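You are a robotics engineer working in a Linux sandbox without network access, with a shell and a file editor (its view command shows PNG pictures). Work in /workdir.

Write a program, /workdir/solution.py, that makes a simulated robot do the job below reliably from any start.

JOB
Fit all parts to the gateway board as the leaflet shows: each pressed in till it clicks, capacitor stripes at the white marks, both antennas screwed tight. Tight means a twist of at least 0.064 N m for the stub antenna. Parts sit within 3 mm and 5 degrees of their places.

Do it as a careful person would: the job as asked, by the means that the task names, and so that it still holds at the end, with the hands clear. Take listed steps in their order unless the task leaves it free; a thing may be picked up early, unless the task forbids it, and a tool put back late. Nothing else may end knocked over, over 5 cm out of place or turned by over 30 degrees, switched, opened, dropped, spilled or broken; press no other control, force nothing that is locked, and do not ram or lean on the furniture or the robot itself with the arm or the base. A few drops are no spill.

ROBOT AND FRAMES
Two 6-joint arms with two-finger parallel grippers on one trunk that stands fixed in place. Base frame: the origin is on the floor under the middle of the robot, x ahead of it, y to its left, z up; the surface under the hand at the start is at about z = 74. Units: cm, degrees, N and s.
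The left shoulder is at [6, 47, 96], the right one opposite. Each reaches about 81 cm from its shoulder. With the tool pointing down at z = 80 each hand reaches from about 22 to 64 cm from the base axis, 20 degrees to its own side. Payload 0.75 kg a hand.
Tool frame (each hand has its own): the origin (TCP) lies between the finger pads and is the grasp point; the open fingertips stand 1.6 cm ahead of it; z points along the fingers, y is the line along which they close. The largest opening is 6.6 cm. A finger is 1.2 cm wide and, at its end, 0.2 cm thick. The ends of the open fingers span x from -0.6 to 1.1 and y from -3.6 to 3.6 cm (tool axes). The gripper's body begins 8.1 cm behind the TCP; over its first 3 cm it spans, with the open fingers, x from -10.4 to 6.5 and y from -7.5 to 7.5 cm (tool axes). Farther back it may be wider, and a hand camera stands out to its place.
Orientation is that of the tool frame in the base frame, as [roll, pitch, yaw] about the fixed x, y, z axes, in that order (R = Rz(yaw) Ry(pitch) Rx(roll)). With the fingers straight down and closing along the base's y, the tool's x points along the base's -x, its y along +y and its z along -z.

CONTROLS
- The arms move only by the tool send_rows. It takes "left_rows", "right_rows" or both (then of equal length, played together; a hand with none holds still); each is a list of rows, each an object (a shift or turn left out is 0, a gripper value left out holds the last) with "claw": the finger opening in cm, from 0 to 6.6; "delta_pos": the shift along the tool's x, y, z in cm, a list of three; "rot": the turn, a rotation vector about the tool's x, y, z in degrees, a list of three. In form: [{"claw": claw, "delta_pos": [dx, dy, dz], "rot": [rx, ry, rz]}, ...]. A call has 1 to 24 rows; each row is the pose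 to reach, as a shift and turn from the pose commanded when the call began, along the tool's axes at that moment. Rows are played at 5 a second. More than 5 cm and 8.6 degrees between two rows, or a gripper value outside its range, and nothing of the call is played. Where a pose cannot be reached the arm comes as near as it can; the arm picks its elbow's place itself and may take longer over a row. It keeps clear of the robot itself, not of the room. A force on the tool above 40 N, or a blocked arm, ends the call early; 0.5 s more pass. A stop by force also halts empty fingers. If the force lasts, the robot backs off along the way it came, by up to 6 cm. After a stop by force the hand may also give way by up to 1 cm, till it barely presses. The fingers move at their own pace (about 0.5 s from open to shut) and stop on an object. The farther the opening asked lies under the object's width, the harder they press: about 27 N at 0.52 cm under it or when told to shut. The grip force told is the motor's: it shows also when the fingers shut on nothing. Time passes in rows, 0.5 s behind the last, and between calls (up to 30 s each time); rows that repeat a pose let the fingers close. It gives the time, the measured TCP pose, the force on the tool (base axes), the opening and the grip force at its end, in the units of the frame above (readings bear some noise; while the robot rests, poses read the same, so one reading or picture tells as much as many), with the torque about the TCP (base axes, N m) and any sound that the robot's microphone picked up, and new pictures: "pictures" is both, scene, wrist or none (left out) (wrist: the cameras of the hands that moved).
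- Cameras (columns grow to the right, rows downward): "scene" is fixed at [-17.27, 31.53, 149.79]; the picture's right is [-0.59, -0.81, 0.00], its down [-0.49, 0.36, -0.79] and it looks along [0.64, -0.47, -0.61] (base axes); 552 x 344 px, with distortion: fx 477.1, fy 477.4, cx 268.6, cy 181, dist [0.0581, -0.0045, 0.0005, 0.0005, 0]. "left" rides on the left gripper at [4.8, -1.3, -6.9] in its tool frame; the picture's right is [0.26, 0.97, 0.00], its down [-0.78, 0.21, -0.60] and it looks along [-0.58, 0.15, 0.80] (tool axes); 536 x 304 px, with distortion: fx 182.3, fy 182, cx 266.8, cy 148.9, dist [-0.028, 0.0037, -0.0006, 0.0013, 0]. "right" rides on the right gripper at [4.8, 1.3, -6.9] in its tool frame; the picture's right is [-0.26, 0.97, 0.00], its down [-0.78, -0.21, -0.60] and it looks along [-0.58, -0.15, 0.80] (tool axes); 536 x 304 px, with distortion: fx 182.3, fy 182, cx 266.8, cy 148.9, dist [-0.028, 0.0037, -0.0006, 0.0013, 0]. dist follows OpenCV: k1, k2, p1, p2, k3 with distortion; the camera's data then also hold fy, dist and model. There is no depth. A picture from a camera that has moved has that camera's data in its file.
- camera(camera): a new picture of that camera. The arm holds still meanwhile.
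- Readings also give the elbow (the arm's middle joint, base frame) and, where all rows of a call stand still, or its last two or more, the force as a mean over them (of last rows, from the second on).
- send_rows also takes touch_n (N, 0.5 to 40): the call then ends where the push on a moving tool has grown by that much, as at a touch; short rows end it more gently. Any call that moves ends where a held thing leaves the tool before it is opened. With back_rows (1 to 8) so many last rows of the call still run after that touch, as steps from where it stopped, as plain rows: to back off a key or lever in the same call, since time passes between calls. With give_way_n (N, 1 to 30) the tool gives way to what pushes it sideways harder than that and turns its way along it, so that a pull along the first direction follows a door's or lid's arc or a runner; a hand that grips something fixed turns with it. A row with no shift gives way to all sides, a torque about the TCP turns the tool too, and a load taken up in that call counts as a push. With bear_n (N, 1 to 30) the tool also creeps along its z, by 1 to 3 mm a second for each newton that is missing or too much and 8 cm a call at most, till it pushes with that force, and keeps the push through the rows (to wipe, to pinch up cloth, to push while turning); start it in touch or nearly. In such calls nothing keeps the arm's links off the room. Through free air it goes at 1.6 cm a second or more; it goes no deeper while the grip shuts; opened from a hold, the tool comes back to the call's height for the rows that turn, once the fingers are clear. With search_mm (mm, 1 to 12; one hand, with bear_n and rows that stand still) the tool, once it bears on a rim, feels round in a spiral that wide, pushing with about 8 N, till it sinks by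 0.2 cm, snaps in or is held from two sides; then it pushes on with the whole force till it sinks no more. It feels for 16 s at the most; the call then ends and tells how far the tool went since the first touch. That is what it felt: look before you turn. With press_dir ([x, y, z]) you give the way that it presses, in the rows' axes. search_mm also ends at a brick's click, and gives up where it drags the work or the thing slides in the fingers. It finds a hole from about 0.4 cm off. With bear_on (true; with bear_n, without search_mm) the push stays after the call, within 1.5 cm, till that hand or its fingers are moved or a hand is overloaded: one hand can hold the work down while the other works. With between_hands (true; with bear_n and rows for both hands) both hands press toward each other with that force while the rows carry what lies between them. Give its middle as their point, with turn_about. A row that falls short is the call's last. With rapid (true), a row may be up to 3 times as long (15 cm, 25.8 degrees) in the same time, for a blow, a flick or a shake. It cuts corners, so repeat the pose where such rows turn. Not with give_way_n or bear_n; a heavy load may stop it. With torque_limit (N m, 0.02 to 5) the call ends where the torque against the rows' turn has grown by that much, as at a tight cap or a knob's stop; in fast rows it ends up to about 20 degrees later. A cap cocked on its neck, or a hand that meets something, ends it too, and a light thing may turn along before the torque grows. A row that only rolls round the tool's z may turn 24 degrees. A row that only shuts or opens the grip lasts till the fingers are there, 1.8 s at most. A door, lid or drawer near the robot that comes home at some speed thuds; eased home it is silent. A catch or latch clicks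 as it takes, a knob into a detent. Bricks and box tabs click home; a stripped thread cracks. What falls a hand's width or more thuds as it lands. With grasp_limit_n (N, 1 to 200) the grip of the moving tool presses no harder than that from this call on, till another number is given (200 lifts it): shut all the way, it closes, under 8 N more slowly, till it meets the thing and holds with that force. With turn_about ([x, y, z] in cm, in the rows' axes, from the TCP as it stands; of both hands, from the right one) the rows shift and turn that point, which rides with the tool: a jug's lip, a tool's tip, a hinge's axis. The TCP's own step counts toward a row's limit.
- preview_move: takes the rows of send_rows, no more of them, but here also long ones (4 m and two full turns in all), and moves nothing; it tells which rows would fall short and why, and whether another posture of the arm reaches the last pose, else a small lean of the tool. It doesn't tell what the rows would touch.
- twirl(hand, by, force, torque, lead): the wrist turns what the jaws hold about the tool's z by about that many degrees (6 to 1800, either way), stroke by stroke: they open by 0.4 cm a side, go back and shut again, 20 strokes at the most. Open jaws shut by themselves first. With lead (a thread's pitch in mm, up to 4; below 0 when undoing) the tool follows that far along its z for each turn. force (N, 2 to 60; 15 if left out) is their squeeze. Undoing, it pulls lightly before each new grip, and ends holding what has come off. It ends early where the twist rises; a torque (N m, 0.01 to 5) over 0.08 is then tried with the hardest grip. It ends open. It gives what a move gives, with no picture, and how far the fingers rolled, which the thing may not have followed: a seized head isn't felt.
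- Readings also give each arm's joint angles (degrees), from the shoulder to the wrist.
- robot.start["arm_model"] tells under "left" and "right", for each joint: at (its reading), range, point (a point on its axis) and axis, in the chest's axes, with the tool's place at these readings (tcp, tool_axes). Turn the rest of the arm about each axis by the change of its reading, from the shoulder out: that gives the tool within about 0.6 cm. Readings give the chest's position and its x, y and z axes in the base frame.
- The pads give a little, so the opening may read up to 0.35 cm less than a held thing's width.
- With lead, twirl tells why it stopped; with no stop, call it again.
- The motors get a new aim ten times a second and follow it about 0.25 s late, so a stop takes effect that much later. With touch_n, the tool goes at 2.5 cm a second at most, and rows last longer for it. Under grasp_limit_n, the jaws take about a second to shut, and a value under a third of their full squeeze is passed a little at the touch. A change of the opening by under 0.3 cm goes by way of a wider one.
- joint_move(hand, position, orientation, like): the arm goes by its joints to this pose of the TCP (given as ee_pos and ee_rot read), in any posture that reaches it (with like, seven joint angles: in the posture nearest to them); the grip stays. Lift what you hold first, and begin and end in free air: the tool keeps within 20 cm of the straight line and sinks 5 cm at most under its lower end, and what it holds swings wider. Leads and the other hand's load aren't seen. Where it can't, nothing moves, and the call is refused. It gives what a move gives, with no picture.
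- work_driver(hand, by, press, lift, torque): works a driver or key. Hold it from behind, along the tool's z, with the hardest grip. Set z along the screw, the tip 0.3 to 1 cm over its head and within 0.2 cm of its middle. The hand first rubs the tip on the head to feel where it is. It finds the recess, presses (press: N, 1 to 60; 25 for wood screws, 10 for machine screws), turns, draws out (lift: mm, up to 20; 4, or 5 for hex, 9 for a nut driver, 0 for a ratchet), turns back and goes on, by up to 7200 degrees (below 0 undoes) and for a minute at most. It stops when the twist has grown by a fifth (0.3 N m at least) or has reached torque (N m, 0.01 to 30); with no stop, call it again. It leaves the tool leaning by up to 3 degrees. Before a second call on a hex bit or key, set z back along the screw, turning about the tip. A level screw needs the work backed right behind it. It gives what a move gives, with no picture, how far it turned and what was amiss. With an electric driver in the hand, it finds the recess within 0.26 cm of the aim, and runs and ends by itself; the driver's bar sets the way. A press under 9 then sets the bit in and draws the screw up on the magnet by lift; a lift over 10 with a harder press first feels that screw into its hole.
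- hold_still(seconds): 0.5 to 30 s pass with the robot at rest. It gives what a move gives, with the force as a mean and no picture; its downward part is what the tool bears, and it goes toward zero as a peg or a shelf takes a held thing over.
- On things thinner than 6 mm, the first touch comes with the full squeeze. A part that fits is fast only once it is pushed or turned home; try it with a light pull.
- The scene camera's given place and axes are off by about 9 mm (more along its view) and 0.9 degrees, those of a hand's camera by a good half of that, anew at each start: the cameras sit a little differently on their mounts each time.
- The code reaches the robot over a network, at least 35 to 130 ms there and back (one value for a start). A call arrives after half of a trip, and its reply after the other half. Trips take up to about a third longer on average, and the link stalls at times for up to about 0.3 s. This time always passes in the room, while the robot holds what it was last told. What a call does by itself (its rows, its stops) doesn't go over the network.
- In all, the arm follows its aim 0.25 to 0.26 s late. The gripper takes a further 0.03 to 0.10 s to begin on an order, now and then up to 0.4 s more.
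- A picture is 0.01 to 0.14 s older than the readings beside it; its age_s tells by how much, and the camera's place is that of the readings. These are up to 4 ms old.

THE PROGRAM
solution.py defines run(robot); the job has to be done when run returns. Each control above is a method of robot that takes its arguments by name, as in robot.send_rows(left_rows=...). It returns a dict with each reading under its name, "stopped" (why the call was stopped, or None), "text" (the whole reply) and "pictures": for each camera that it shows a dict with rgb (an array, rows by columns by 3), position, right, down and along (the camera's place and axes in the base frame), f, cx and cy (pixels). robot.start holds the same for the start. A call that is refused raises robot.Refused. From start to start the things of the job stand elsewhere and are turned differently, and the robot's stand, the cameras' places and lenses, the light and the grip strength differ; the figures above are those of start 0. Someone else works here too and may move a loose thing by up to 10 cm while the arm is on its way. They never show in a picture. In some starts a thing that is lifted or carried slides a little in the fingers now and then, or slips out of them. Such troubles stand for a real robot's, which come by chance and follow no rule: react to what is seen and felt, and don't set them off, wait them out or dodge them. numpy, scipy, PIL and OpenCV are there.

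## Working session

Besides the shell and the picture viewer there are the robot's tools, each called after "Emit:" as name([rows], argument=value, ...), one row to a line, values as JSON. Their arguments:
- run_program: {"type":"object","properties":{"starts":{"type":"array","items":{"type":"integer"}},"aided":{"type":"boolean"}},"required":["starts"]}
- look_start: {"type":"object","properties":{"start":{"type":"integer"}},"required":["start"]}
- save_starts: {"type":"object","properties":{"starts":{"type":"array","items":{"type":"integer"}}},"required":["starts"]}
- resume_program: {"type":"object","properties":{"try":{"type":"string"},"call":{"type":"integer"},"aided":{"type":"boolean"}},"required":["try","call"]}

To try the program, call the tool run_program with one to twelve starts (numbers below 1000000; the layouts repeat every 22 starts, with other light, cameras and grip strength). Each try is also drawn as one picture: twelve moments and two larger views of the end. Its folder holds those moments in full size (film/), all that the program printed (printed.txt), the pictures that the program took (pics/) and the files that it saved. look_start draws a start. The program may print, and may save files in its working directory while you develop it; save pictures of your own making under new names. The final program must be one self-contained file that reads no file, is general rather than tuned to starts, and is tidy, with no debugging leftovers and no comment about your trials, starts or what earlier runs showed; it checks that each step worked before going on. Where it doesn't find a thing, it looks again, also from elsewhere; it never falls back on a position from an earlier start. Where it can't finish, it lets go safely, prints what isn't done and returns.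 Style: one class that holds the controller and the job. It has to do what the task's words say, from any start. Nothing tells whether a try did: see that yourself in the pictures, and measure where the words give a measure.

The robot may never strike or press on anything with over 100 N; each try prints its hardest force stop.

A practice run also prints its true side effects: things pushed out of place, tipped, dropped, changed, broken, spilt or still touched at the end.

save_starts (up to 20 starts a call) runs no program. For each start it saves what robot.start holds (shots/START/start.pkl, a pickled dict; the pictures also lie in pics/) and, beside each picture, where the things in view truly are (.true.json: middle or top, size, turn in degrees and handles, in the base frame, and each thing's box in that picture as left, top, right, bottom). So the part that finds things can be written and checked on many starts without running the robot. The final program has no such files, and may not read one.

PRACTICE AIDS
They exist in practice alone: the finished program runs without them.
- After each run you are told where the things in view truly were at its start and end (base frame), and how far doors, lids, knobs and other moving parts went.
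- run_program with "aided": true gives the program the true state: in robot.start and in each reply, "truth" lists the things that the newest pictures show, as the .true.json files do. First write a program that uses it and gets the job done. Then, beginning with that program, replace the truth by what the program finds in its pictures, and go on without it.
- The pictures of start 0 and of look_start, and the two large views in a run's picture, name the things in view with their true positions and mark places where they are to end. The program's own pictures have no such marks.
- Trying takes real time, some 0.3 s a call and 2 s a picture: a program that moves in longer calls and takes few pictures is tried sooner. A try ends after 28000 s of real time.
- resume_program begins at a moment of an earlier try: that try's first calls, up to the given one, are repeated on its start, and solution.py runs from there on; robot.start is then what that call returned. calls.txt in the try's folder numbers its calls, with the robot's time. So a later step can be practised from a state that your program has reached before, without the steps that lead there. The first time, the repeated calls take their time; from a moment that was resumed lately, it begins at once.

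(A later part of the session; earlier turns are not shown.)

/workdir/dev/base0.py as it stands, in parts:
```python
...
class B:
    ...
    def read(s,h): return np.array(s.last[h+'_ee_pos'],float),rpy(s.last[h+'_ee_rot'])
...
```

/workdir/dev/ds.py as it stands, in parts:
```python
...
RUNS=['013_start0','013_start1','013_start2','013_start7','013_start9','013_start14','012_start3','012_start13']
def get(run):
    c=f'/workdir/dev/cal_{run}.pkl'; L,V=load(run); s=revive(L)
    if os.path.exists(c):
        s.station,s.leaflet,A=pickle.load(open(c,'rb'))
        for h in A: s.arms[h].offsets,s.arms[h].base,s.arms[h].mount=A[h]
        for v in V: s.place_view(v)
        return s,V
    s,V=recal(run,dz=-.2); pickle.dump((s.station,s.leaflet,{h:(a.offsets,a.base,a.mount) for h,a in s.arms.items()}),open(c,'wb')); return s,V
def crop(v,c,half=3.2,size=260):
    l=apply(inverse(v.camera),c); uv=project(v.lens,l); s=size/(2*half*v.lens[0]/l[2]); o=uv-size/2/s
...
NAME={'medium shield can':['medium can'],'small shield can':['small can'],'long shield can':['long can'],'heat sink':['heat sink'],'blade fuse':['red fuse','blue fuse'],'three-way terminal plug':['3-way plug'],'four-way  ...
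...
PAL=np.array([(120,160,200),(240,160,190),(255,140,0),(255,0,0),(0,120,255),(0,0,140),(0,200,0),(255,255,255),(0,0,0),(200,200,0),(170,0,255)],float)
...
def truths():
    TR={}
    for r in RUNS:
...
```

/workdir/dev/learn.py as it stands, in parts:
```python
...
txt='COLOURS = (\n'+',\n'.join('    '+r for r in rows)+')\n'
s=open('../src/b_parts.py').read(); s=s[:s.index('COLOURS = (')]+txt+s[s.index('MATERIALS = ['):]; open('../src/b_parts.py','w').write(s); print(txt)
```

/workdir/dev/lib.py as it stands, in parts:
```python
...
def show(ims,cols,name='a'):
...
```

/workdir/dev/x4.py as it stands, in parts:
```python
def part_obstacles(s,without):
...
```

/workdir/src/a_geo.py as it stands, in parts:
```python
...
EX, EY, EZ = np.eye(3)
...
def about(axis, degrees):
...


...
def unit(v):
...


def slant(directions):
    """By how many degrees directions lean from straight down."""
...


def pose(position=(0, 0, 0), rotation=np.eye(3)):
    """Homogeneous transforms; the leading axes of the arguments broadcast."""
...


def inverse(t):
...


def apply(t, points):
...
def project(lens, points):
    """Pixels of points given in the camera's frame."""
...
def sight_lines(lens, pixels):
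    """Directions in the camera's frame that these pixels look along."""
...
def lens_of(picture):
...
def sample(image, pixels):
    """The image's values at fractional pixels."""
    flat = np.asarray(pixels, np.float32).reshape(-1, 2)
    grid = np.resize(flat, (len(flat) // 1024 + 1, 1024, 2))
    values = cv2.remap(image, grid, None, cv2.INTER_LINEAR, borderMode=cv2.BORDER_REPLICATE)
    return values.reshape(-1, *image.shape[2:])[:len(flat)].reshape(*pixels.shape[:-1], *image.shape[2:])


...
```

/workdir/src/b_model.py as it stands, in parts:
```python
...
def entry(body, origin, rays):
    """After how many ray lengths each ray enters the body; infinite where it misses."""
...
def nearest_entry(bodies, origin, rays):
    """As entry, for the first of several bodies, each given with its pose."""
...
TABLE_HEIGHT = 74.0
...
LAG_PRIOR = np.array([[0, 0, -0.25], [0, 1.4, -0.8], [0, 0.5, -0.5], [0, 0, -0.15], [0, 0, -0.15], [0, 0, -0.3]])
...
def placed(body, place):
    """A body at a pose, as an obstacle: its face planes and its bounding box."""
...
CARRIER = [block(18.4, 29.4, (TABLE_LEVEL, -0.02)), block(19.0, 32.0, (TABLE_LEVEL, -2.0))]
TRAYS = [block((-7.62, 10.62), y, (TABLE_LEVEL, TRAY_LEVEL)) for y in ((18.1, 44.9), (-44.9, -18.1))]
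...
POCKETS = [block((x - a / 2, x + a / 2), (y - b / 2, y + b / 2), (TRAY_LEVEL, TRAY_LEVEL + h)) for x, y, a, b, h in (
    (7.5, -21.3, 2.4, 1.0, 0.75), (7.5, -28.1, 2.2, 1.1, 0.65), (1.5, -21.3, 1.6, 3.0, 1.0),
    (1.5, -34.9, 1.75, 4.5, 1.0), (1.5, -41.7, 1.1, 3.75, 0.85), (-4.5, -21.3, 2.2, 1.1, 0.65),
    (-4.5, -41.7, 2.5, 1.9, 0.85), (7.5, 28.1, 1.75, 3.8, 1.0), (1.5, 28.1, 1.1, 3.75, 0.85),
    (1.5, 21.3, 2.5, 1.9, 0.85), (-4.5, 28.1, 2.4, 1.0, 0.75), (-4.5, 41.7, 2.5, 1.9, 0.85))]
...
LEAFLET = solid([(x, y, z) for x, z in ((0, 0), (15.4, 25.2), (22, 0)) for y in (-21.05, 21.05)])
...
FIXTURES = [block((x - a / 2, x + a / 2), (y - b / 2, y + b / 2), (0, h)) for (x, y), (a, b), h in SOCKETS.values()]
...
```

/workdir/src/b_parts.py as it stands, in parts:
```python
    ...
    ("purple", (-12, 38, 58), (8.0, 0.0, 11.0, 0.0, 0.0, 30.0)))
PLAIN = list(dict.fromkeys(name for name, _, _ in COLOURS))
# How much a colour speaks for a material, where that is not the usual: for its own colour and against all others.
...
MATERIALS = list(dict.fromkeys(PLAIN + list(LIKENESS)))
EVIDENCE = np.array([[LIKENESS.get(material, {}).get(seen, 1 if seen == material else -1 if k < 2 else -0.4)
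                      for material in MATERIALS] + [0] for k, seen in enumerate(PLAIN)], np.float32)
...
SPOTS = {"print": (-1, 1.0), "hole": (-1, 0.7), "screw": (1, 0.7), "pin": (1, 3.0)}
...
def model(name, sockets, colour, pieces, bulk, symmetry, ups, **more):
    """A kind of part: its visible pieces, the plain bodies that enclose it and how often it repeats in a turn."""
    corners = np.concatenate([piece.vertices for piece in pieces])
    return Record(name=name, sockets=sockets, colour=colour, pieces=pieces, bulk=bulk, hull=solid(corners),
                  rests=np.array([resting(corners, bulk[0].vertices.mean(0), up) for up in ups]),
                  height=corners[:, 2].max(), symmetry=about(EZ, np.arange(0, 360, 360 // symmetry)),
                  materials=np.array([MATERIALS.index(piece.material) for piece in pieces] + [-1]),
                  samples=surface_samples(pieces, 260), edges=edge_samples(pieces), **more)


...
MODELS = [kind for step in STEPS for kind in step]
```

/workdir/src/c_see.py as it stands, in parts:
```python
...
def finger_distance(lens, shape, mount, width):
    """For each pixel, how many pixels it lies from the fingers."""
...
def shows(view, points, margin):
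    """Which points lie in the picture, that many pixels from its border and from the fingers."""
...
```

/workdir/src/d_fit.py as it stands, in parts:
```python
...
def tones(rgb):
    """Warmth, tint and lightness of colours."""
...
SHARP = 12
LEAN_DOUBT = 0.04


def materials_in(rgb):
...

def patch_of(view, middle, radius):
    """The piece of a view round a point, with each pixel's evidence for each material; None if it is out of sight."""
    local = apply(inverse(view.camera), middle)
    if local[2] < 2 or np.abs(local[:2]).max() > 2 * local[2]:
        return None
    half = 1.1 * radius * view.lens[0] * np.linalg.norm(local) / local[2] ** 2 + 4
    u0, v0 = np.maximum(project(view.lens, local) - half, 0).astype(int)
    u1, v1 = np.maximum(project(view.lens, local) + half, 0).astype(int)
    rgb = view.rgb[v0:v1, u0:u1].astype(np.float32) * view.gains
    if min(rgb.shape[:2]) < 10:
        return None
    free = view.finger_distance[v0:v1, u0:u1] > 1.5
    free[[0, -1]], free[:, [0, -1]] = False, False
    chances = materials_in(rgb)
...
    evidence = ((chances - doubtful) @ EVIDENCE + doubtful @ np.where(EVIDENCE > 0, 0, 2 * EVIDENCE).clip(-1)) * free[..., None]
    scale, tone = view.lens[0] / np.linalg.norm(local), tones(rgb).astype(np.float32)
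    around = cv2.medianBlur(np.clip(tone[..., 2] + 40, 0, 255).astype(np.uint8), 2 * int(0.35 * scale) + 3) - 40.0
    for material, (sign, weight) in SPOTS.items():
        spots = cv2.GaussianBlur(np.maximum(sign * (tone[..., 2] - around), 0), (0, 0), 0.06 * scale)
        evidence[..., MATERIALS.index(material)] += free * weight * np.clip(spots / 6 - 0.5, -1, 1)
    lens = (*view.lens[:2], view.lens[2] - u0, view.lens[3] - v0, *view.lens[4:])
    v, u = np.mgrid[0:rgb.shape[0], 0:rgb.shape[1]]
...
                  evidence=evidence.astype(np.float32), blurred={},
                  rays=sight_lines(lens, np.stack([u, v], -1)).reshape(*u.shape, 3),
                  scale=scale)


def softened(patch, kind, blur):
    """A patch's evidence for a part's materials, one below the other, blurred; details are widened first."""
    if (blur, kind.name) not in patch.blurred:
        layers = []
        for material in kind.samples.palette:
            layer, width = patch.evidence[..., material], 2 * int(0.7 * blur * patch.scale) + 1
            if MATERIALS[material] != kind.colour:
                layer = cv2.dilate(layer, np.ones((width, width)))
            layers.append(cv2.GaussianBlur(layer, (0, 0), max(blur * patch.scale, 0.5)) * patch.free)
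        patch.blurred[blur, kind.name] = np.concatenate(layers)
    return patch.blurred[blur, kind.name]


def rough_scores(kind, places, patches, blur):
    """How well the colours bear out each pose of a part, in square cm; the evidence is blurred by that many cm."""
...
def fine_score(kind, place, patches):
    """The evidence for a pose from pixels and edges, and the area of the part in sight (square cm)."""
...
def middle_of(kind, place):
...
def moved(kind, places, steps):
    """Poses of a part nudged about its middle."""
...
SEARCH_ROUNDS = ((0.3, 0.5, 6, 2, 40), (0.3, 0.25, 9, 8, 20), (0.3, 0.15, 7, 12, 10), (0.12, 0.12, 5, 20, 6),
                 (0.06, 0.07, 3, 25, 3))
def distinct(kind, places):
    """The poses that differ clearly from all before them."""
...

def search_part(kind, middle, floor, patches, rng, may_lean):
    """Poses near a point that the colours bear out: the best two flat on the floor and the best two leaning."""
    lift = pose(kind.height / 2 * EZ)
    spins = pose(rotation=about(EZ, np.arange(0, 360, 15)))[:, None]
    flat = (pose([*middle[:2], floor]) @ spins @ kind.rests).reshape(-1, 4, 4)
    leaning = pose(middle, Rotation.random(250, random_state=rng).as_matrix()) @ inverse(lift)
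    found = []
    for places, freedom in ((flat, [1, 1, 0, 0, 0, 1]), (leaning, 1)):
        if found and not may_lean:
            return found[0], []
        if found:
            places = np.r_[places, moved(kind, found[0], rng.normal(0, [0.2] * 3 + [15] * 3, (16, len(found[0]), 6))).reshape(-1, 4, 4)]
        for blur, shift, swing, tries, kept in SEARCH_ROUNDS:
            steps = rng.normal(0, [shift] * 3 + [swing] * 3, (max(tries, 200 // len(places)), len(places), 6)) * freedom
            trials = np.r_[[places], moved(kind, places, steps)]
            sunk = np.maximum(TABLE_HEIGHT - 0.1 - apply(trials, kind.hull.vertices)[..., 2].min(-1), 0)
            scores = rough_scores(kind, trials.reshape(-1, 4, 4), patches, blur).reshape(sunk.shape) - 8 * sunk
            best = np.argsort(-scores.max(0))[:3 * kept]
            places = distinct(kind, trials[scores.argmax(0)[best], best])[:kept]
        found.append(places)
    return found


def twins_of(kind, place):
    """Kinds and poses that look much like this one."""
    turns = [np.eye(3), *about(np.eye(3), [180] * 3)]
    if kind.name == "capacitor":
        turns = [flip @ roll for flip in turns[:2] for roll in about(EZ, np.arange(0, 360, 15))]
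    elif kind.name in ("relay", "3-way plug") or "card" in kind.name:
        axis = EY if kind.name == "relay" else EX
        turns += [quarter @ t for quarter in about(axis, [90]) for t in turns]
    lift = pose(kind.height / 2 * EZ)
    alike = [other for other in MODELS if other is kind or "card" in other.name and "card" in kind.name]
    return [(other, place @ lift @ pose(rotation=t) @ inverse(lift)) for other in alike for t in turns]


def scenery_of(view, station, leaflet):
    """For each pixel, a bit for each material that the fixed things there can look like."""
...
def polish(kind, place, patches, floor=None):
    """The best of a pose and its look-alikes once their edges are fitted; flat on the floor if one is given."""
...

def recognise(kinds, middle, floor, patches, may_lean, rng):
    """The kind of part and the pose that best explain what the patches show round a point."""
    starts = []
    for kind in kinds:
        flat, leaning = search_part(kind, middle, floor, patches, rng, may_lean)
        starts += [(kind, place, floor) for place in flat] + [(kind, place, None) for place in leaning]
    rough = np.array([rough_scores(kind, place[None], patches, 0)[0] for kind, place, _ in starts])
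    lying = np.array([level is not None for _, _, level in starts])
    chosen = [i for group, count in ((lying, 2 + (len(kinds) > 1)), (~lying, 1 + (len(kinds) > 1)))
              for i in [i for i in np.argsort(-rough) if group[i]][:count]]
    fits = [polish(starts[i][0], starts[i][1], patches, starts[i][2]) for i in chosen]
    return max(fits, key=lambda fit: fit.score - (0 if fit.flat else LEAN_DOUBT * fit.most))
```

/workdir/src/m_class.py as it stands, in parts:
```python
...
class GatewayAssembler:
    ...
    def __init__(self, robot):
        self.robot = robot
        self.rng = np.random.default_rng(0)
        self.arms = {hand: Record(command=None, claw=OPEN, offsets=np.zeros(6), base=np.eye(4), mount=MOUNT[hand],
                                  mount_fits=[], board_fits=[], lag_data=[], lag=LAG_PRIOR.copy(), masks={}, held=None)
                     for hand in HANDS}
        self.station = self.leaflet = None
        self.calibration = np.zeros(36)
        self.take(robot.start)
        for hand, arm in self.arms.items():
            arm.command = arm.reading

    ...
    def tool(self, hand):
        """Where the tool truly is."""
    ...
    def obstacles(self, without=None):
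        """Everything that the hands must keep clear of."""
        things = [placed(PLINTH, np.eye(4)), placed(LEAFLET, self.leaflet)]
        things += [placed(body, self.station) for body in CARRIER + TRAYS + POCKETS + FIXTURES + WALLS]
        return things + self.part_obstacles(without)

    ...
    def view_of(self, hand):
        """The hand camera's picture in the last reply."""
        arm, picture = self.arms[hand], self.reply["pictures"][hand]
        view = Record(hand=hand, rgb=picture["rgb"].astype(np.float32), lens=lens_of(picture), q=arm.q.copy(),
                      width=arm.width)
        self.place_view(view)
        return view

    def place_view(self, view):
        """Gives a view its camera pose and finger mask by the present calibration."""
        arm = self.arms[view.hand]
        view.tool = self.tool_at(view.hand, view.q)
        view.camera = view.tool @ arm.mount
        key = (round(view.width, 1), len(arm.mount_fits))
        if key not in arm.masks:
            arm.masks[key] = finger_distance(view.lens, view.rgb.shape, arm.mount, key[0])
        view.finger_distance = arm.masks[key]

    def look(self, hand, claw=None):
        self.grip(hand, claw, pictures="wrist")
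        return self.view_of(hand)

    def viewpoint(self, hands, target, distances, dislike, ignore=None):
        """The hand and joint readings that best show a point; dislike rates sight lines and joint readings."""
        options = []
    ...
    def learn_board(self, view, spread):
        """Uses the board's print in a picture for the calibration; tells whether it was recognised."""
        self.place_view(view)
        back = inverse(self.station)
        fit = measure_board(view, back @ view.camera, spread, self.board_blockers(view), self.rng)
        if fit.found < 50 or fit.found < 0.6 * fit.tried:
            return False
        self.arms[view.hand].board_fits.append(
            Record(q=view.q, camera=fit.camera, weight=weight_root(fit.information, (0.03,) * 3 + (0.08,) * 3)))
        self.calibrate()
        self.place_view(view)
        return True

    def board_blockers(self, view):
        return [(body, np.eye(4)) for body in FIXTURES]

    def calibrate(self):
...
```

```bash
cd /workdir; python - <<'E'
p='src/d_fit.py'; s=open(p).read()
s=s.replace('''def patch_of(view, middle, radius):
    """The piece of a view round a point, with each pixel's evidence for each material; None if it is out of sight."""''','''def covered_by(view, parts, margin):
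    """Which pixels these parts cover, widened by a margin in cm."""
    mask = np.zeros(view.rgb.shape[:2], np.uint8)
    for part in parts:
        local = apply(inverse(view.camera) @ part.place, part.kind.hull.vertices)
        if local[:, 2].min() > 1 and (np.abs(local[:, :2]).max(1) < 2 * local[:, 2]).all():
            rim = cv2.convexHull(project(view.lens, local).round().astype(np.int32))
            cv2.fillConvexPoly(mask, rim, 1)
            cv2.polylines(mask, [rim], True, 1, 1 + int(2 * margin * view.lens[0] / local[:, 2].mean()))
    return mask > 0


def blobs_in(view, parts):
    """Areas in the parts' colours that neither the scenery nor the known parts explain."""
    chances = materials_in(view.rgb * view.gains)
    free = (view.finger_distance > 4) & ~covered_by(view, parts, 0.3)
    eye, found = view.camera[:3, 3], []
    for colours in FAMILIES:
        numbers = [PLAIN.index(colour) for colour in colours]
        mask = (chances[..., numbers].sum(2) > 0.6) & free & (view.scenery >> numbers[0] & 1 == 0)
        count, labels, stats, centres = cv2.connectedComponentsWithStats(
            cv2.morphologyEx(mask.astype(np.uint8), cv2.MORPH_OPEN, np.ones((3, 3))))
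        for label in range(1, count):
            line = sight_lines(view.lens, centres[label])[0]
            ray = view.camera[:3, :3] @ unit(line)
            distance = (TABLE_HEIGHT + 1.2 - eye[2]) / min(ray[2], -0.01)
            area = stats[label, 4] * (distance / view.lens[0]) ** 2 / np.linalg.norm(line) ** 3
            if 0 < distance < 48 and slant(ray) < 80 and 0.5 < area < 60:
                mine = cv2.GaussianBlur((labels == label).astype(np.float32), (0, 0), view.lens[0] / distance)
                ray = view.camera[:3, :3] @ unit(sight_lines(view.lens, cv2.minMaxLoc(mine)[3])[0])
                found.append(Record(colours=colours, eye=eye, ray=ray, point=eye + distance * ray, area=area, view=view,
                                    worth=stats[label, 4] / distance))
    return found


def patch_of(view, middle, radius, others=(), screens=()):
    """The piece of a view round a point, with each pixel's evidence for each material; None if it is out of sight."""''')
a=s.index("    free = view.finger_distance[v0:v1"); b=s.index("def softened(")
s=s[:a]+'''    lens, scale = (*view.lens[:2], view.lens[2] - u0, view.lens[3] - v0, *view.lens[4:]), view.lens[0] / np.linalg.norm(local)
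    v, u = np.mgrid[0:rgb.shape[0], 0:rgb.shape[1]]
    rays = sight_lines(lens, np.stack([u, v], -1)).reshape(*u.shape, 3)
    free = (view.finger_distance > 1.5)[v0:v1, u0:u1] & ~covered_by(view, others, 0.05)[v0:v1, u0:u1]
    free &= nearest_entry(screens, view.camera[:3, 3], rays @ view.camera[:3, :3].T) > local[2] - 1
    free[[0, -1]], free[:, [0, -1]] = False, False
    chances, tone = materials_in(rgb), tones(rgb).astype(np.float32)
    doubtful = chances * ((view.scenery[v0:v1, u0:u1, None] >> np.arange(len(PLAIN))) & 1)
    evidence = ((chances - doubtful) @ EVIDENCE + doubtful @ np.where(EVIDENCE > 0, 0, 2 * EVIDENCE).clip(-1)).astype(np.float32)
    around = cv2.medianBlur(np.clip(tone[..., 2] + 40, 0, 255).astype(np.uint8), 2 * int(0.35 * scale) + 3) - 40.0
    for material, (sign, weight) in SPOTS.items():
        spots = cv2.GaussianBlur(np.maximum(sign * (tone[..., 2] - around), 0), (0, 0), 0.06 * scale)
        evidence[..., MATERIALS.index(material)] += weight * np.clip(spots / 6 - 0.5, -1, 1)
    return Record(view=view, window=np.s_[v0:v1, u0:u1], rgb=rgb, tones=tone, lens=lens, camera=view.camera, free=free,
                  evidence=evidence * free[..., None], blurred={}, rays=rays, scale=scale)


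'''+s[b:]
a=s.index("def search_part("); b=s.index("def twins_of(")
s=s[:a]+'''def sunk(kind, places, ground):
    """How deep each pose puts a part into the table or into one of the ground's bodies."""
    corners = apply(places, kind.hull.vertices[::1 + len(kind.hull.vertices) // 24])
    depth = TABLE_HEIGHT - corners[..., 2]
    for body in ground:
        depth = np.maximum(depth, -(corners @ body.normals.T + body.heights).max(-1))
    return np.maximum(depth.max(-1) - 0.12, 0)


def search_part(kind, blob, site, patches, rng):
    """The poses on a blob's line of sight that the colours bear out best: flat on the floor, and leaning."""
    def on_ray(heights):
        return blob.eye + np.multiply.outer((site.floor + heights - blob.eye[2]) / blob.ray[2], blob.ray)

    spins = pose(rotation=about(EZ, np.arange(0, 360 / len(kind.symmetry[:2]), 15)))[:, None]
    middles = on_ray(apply(kind.rests, [kind.bulk[0].vertices.mean(0)])[:, 0, 2])
    flat = (pose(middles * [1, 1, 0] + site.floor * EZ) @ spins @ kind.rests).reshape(-1, 4, 4)
    leaning = pose(on_ray(rng.uniform(0.3, 2.2, 250)), Rotation.random(250, random_state=rng).as_matrix())
    found = []
    for places, freedom in ((flat, [1, 1, 0, 0, 0, 1]), (leaning @ pose(-kind.height / 2 * EZ), 1)):
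        if found and not site.may_lean:
            return found[0], []
        if found:
            tipped = rng.normal(0, [0.2] * 3 + [15] * 3, (16, len(found[0]), 6))
            places = np.r_[places, moved(kind, found[0], tipped).reshape(-1, 4, 4)]
        for blur, shift, swing, tries, kept in SEARCH_ROUNDS:
            steps = rng.normal(0, [shift] * 3 + [swing] * 3, (max(tries, 200 // len(places)), len(places), 6)) * freedom
            trials = np.r_[[places], moved(kind, places, steps)]
            scores = (rough_scores(kind, trials.reshape(-1, 4, 4), patches, blur).reshape(trials.shape[:2])
                      - 4 * sunk(kind, trials, site.ground))
            best = np.argsort(-scores.max(0))[:3 * kept]
            places = distinct(kind, trials[scores.argmax(0)[best], best])[:kept]
        found.append(places)
    return found


'''+s[b:]
a=s.index("def recognise(")
s=s[:a]+'''def recognise(kinds, blob, site, patches, rng):
    """The kind of part and the pose that best explain a blob; site tells what it may rest on."""
    starts = ([], [])
    for kind in kinds:
        for group, places in zip(starts, search_part(kind, blob, site, patches, rng)):
            group += [(rough_scores(kind, place[None], patches, 0)[0], kind, place) for place in places]
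    fits = [polish(kind, place, patches, floor) for group, floor, count in zip(starts, (site.floor, None), (2, 1))
            for _, kind, place in sorted(group, key=lambda start: -start[0])[:count + (len(kinds) > 1)]]
    return max(fits, key=lambda fit: fit.score - fit.most * (0.15 + 0.04 * (not fit.flat) + sunk(fit.kind, fit.place, site.ground)))
'''
s=s.replace("LEAN_DOUBT = 0.04\n",'FAMILIES = (("orange", "red"), ("blue", "navy"), ("green",), ("white",), ("black",))\n')
open(p,'w').write(s)

p='src/m_class.py'; s=open(p).read()
s=s.replace("lag=LAG_PRIOR.copy(), masks={}, held=None)","lag=LAG_PRIOR.copy(), masks={}, held=None,\n                                  mat_colours=[])")
s=s.replace("        self.station = self.leaflet = None\n","        self.station = self.leaflet = None\n        self.parts, self.false_blobs = [], []\n")
s=s.replace('''        return things + self.part_obstacles(without)''','''        return things + [placed(body, part.place) for part in self.parts if part is not without and part.state != "held"
                         for body in part.kind.bulk]''')
s=s.replace('rgb=picture["rgb"].astype(np.float32), lens=lens_of(picture), q=','rgb=picture["rgb"].astype(np.float32), lens=lens_of(picture), q=')
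s=s.replace('''        view.finger_distance = arm.masks[key]
''','''        view.finger_distance = arm.masks[key]
        view.scenery = scenery_of(view, self.station, self.leaflet)
        bench = view.rgb[::4, ::4][(view.scenery[::4, ::4] == 0) & (view.finger_distance[::4, ::4] > 5)]
        mat = bench[(bench[:, 2] > 1.15 * bench[:, 0]) & (bench[:, 1] > 1.05 * bench[:, 0])]
        if len(mat) > 500:
            arm.mat_colours.append(np.median(mat, 0) / np.median(mat[:, 1]))
        view.gains = (MAT_COLOUR / np.median(arm.mat_colours or [MAT_COLOUR], 0)).astype(np.float32)
''')
s=s.replace('''        return [(body, np.eye(4)) for body in FIXTURES]
''','''        back = inverse(self.station)
        near = [(part.kind.hull, back @ self.place_of(part)) for part in self.parts]
        return [(body, np.eye(4)) for body in FIXTURES] + [b for b in near if (np.abs(b[1][:2, 3]) < (14, 20)).all()]
''')
s+='''
    # ------------------------------------------------------------ finding the parts

    def place_of(self, part):
        """A part's pose; one in a hand goes with that hand."""
        for hand, arm in self.arms.items():
            if arm.held is part:
                part.place = self.tool(hand) @ part.in_hand
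        return part.place

    def site_at(self, point, others):
        """What a part near this point can rest on."""
        def near(things, reach):
            return [thing for thing in things if (thing.normals @ point + thing.heights).max() < reach]

        ground = near([placed(body, self.station) for body in TRAYS + CARRIER], 3.5)
        under = [body.high[2] for body in ground if np.isfinite(entry(body.body, apply(inverse(body.place), point + 9 * EZ), -EZ))]
        props = [placed(body, self.station) for body in POCKETS] + [placed(LEAFLET, self.leaflet)]
        props += [placed(part.kind.hull, part.place) for part in others]
        local = np.abs(apply(inverse(self.station), point)[:2] - (1.5, 0))
        mid_tray = local[0] < 6 and 21 < local[1] < 42
        return Record(floor=max(under, default=TABLE_HEIGHT), ground=ground,
                      may_lean=bool(near(props, 2.8) or (ground and not mid_tray)))

    def patches_at(self, views, point, others, radius=4.2):
        """The pieces round a point of the views that show it best."""
        views = sorted((view for view in views if shows(view, point, 2)), key=lambda v: np.linalg.norm(v.camera[:3, 3] - point))
        patches = [patch_of(view, point, radius, others, [(CARRIER[0], self.station)]) for view in views[:3]]
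        return [patch for patch in patches if patch]

    def perceive(self, views):
        """Brings the list of loose parts in line with these views; gives the parts that are new."""
        for part in [part for part in self.parts if part.state == "loose"]:
            others = [other for other in self.parts if other is not part]
            patches = self.patches_at(views, middle_of(part.kind, part.place), others, 3.2)
            if any(most > part.kind.area / 2 and score < 0.1 * most
                   for score, most in (fine_score(part.kind, part.place, [patch]) for patch in patches)):
                self.parts = others
        found, tried = [], []
        for _ in range(3):
            blobs = sorted((blob for view in views for blob in blobs_in(view, self.parts)), key=lambda b: -b.worth)
            count = len(found)
            for blob in blobs:
                pixel = project(blob.view.lens, apply(inverse(blob.view.camera), blob.point)).astype(int)
                if covered_by(blob.view, found[count:], 0.5)[pixel[1], pixel[0]] or any(
                        blob.colours == old.colours and np.linalg.norm(blob.point - old.point) < 1.2 for old in tried):
                    continue
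                tried.append(blob)
                part = self.part_at(blob, views)
                if part:
                    self.parts.append(part)
                    found.append(part)
            if len(found) == count:
                break
        return found

    def part_at(self, blob, views):
        """The loose part that a blob shows, if any."""
        done = [part.kind for part in self.parts if part.state != "loose"]
        kinds = [kind for kind in MODELS if kind.colour in blob.colours and blob.area < 6 * kind.area
                 and sum(other is kind for other in done) < len(kind.sockets)]
        patches = self.patches_at(views, blob.point, self.parts)
        if not kinds or not patches:
            return None
        fit = recognise(kinds, blob, self.site_at(blob.point, self.parts), patches, self.rng)
        if fit.score < 0.3 * fit.most or fit.most < 0.4 * fit.kind.area:
            return None
        close = sum(patch.scale > 9 for patch in patches)
        return Record(kind=fit.kind, place=fit.place, flat=fit.flat, match=fit.score / fit.most, state="loose", examined=close > 1)
'''
open(p,'w').write(s)
p='src/b_parts.py'; s=open(p).read()
s=s.replace("height=corners[:, 2].max(), symmetry","height=corners[:, 2].max(), area=np.sort(np.ptp(bulk[0].vertices, axis=0))[::2].prod(),\n                  symmetry")
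s=s.replace("PLAIN = list(","MAT_COLOUR = np.array([0.85, 1.0, 1.12])\nPLAIN = list(")
open(p,'w').write(s)
E
cd dev; sed -i 's/s.arms={h:Record(masks={},held=None,\*\*a) for h,a in L\[.arms.\].items()};/s.arms={h:Record(**{"masks":{},"held":None,"mat_colours":[],**a}) for h,a in L["arms"].items()}; s.parts=[];/' lib.py
cat > t47.py <<'E'
from ds import *
import sys
TR=truths()
for r in RUNS[int(sys.argv[1])::2]:
    s,V=get(r); W=[v for v in V if v.tag=='sweep']; t0=time.process_time(); n=[0]
    pa=s.part_at
    def spy(b,v):
        n[0]+=1; return pa(b,v)
    s.part_at=spy
    s.perceive(W); T={}
    for v in W:
        for t in v.truth: T[tuple(t['centre'])]=t
    print(r,len(W),'views',len(s.parts),'parts',len(T),'true',n[0],'tried',round(time.process_time()-t0),'s')
    left=list(T.values())
    for p in s.parts:
        m=middle_of(p.kind,p.place); t=min(left,key=lambda t:np.linalg.norm(t['centre']-m),default=None); d=np.linalg.norm(t['centre']-m) if t else 9
        if d>2: print('   EXTRA',p.kind.name,m.round(1),apply(inverse(s.station),m).round(1),round(p.match,2)); continue
        left.remove(t)
        if p.kind.name not in NAME[t['name'].replace('stub ','')] or d>.9 or p.match<.45: print('   off',p.kind.name,t['name'],round(d,1),round(p.match,2))
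    for t in left: print('   MISSED',t['name'],t['centre'],t['tilt'])
E
time (python t47.py 0 & python t47.py 1; wait)
```

```text
Traceback (most recent call last):
  File "/workdir/dev/t47.py", line 10, in <module>
    s.perceive(W); T={}
    ~~~~~~~~~~^^^
  File "<string>", line 1570, in perceive
  File "/workdir/dev/t47.py", line 8, in spy
    n[0]+=1; return pa(b,v)
                    ~~^^^^^
  File "<string>", line 1583, in part_at
  File "<string>", line 1548, in patches_at
  File "<string>", line 1548, in <genexpr>
  File "<string>", line 818, in shows
  File "<string>", line 148, in sample
TypeError: reshape() takes exactly 1 argument (0 given)
Traceback (most recent call last):
  File "/workdir/dev/t47.py", line 10, in <module>
    s.perceive(W); T={}
    ~~~~~~~~~~^^^
  File "<string>", line 1570, in perceive
  File "/workdir/dev/t47.py", line 8, in spy
    n[0]+=1; return pa(b,v)
                    ~~^^^^^
  File "<string>", line 1583, in part_at
  File "<string>", line 1548, in patches_at
  File "<string>", line 1548, in <genexpr>
  File "<string>", line 818, in shows
  File "<string>", line 148, in sample
TypeError: reshape() takes exactly 1 argument (0 given)

real	0m7.963s
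user	0m11.311s
sys	0m2.999s
```

```bash
cd /workdir; sed -i 's/\[:len(flat)\].reshape(\*pixels.shape\[:-1\], \*image.shape\[2:\])/[:len(flat)].reshape(pixels.shape[:-1] + image.shape[2:])/' src/a_geo.py; cd dev; time (python t47.py 0 > o0.txt 2>&1 & python t47.py 1 > o1.txt 2>&1; wait); cat o0.txt o1.txt
```

```text
013_start0 16 views 17 parts 16 true 21 tried 39 s
   EXTRA purple radio card [51.9  5.  75.1] [-1.3 30.5 -1.5] 0.9
   EXTRA antenna [48.6 -4.2 77.3] [-4.4 21.4  0.7] 0.47
   EXTRA antenna [ 47.9 -60.3  77.4] [ -4.5 -34.8   0.8] 0.45
   MISSED heat sink [27.8, -9.3, 75.0] 0
   MISSED blade fuse [55.2, -55.4, 74.7] 87
013_start2 15 views 18 parts 18 true 21 tried 40 s
   EXTRA antenna [ 43.8 -64.6  77.4] [ -4.5 -34.8   0.8] 0.44
   off heat sink heat sink 0.4 0.44
   off heat sink heat sink 0.3 0.38
   off red fuse blade fuse 0.3 0.43
   MISSED stub antenna [43.5, -8.7, 77.4] 0
013_start9 17 views 19 parts 19 true 24 tried 43 s
   off relay plug-in relay 1.2 0.6
   off purple radio card radio card 1.1 0.82
   off small can small shield can 1.0 1.18
   off heat sink heat sink 1.0 0.72
   off relay plug-in relay 1.2 1.03
   off capacitor capacitor 1.0 0.59
   off antenna stub antenna 1.1 0.51
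012_start3 17 views 26 parts 18 true 28 tried 51 s
   EXTRA long can [79.7  7.9 74.6] [31.7 28.3 -2. ] 0.84
   EXTRA purple radio card [74.5 11.4 74.5] [26.5 31.7 -2.1] 0.8
   EXTRA long can [80.  12.3 76.1] [31.9 32.8 -0.5] 0.84
   EXTRA orange radio card [51.3  5.2 77.2] [ 3.2 25.5  0.6] 0.82
   EXTRA antenna [ 43.1 -55.1  77.4] [ -4.5 -34.9   0.8] 0.56
   off antenna stub antenna 0.2 0.42
   EXTRA 5-way plug [74.7  7.5 76.6] [26.7 27.8  0. ] 0.55
   EXTRA long can [73.4  5.4 74.5] [25.4 25.8 -2.1] 0.73
   EXTRA long can [81.4  6.3 75.5] [33.4 26.7 -1.1] 0.8
   EXTRA orange radio card [76.8 11.6 75.4] [28.8 32.  -1.2] 0.83
   EXTRA purple radio card [76.2  4.7 74.6] [28.2 25.1 -2. ] 0.48
   MISSED medium shield can [51.9, 5.4, 75.1] 0
   MISSED capacitor [72.4, -38.0, 75.1] 90
013_start1 17 views 17 parts 18 true 25 tried 43 s
   EXTRA antenna [ 43.6 -65.   77.3] [ -4.4 -34.9   0.7] 0.36
   off small can capacitor 1.7 0.51
   off blue fuse blade fuse 0.1 0.44
   EXTRA capacitor [ 51.3 -52.8  76. ] [  3.3 -22.7  -0.6] 0.7
   MISSED heat sink [49.5, 3.3, 75.5] 0
   MISSED blade fuse [30.9, -31.5, 74.2] 87
   MISSED stub antenna [43.5, -8.7, 77.4] 0
013_start7 14 views 18 parts 16 true 20 tried 37 s
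   EXTRA purple radio card [48.1 25.9 74.8] [ 0.5 45.9 -1.8] 0.71
   EXTRA antenna [43.2  1.4 77.3] [-4.5 21.3  0.7] 0.45
   EXTRA antenna [ 43.4 -54.8  76.9] [ -4.5 -34.9   0.3] 0.49
   MISSED capacitor [37.1, -37.1, 75.1] 90
013_start14 13 views 18 parts 16 true 20 tried 31 s
   off capacitor capacitor 0.5 0.36
   EXTRA antenna [ 43.6 -45.1  77.3] [ -4.5 -34.9   0.7] 0.35
   EXTRA small can [44.   7.2 76.1] [-4.4 17.5 -0.5] 0.34
012_start13 14 views 19 parts 16 true 28 tried 46 s
   EXTRA purple radio card [53.5 20.3 74.8] [ 0.  46.4 -1.8] 0.72
   off heat sink heat sink 0.9 0.58
   off long can long shield can 1.2 1.19
   off 5-way plug five-way terminal plug 1.2 1.04
   off capacitor capacitor 1.3 0.71
   off 3-way plug three-way terminal plug 1.0 0.7
   off relay plug-in relay 1.3 0.95
   off heat sink heat sink 1.1 0.35
   off relay plug-in relay 1.0 0.74
   EXTRA long can [78.8 -2.4 74.6] [25.7 24.  -2. ] 0.62
   off relay plug-in relay 1.2 0.64
   off small can small shield can 1.4 1.1
   off red fuse blade fuse 1.3 0.53
   EXTRA antenna [48.7 -4.6 77.4] [-4.4 21.3  0.8] 0.63
real	3m30.362s
user	5m52.741s
sys	0m4.355s
```

```bash
cd /workdir/dev; cat > t48.py <<'E'
from ds import *
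C={'013_start0':[(27.8,-9.3,75),(55.2,-55.4,74.7)],'013_start2':[(43.5,-8.7,77.4)],'013_start1':[(49.5,3.3,75.5),(30.9,-31.5,74.2),(51.3,-52.8,76)],'013_start7':[(37.1,-37.1,75.1)],'012_start3':[(51.9,5.4,75.1),(72.4,-38,75.1),(74.5,11.4,74.5)],'013_start14':[(44,7.2,76.1)],'012_start13':[(78.8,-2.4,74.6)]}
ims=[]
for r,cs in C.items():
    s,V=get(r); W=[v for v in V if v.tag=='sweep']
    for c in np.array(cs,float):
        U=sorted((v for v in W if shows(v,c,2)),key=lambda v:np.linalg.norm(v.camera[:3,3]-c))
        print(r,c,len(U),[round(np.linalg.norm(v.camera[:3,3]-c)) for v in U],[(b.colours[0],round(b.area,1)) for v in U for b in blobs_in(v,[]) if np.linalg.norm(b.point-c)<3])
        if not U: ims+=[np.zeros((200,200,3),np.uint8)]*2; continue
        v=U[0]; a=Record(**vars(v)); ch=materials_in(v.rgb*v.gains); a.rgb=ch@PAL; d=(ch*((v.scenery[...,None]>>np.arange(11))&1)).sum(2); a.rgb=a.rgb*(1-.6*d[...,None])+60*d[...,None]
        ims+=[crop(v,c,5,200)[0],crop(a,c,5,200)[0]]
show(ims,8)
E
python t48.py
```

```text
013_start0 [27.8 -9.3 75. ] 3 [26, 34, 50] [('black', np.float64(6.1)), ('black', np.float64(4.7))]
013_start0 [ 55.2 -55.4  74.7] 6 [29, 35, 44, 44, 49, 61] [('orange', np.float64(1.5)), ('orange', np.float64(1.1)), ('orange', np.float64(1.1))]
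013_start2 [43.5 -8.7 77.4] 3 [29, 45, 54] [('black', np.float64(2.7))]
013_start1 [49.5  3.3 75.5] 1 [36] [('black', np.float64(3.1))]
013_start1 [ 30.9 -31.5  74.2] 3 [29, 35, 46] [('orange', np.float64(1.0)), ('orange', np.float64(0.5)), ('orange', np.float64(0.8))]
013_start1 [ 51.3 -52.8  76. ] 4 [27, 27, 34, 38] [('blue', np.float64(1.4)), ('white', np.float64(2.3)), ('blue', np.float64(2.6)), ('white', np.float64(1.9)), ('blue', np.float64(3.4)), ('white', np.float64(1.4)), ('blue', np.float64(4.0))]
013_start7 [ 37.1 -37.1  75.1] 1 [32] [('blue', np.float64(3.0))]
012_start3 [51.9  5.4 75.1] 2 [28, 38] [('white', np.float64(8.4)), ('white', np.float64(2.8))]
012_start3 [ 72.4 -38.   75.1] 5 [28, 34, 39, 43, 60] []
012_start3 [74.5 11.4 74.5] 3 [35, 42, 42] [('white', np.float64(21.5))]
013_start14 [44.   7.2 76.1] 2 [33, 54] [('white', np.float64(5.8))]
012_start13 [78.8 -2.4 74.6] 3 [33, 35, 58] [('white', np.float64(5.3))]
```

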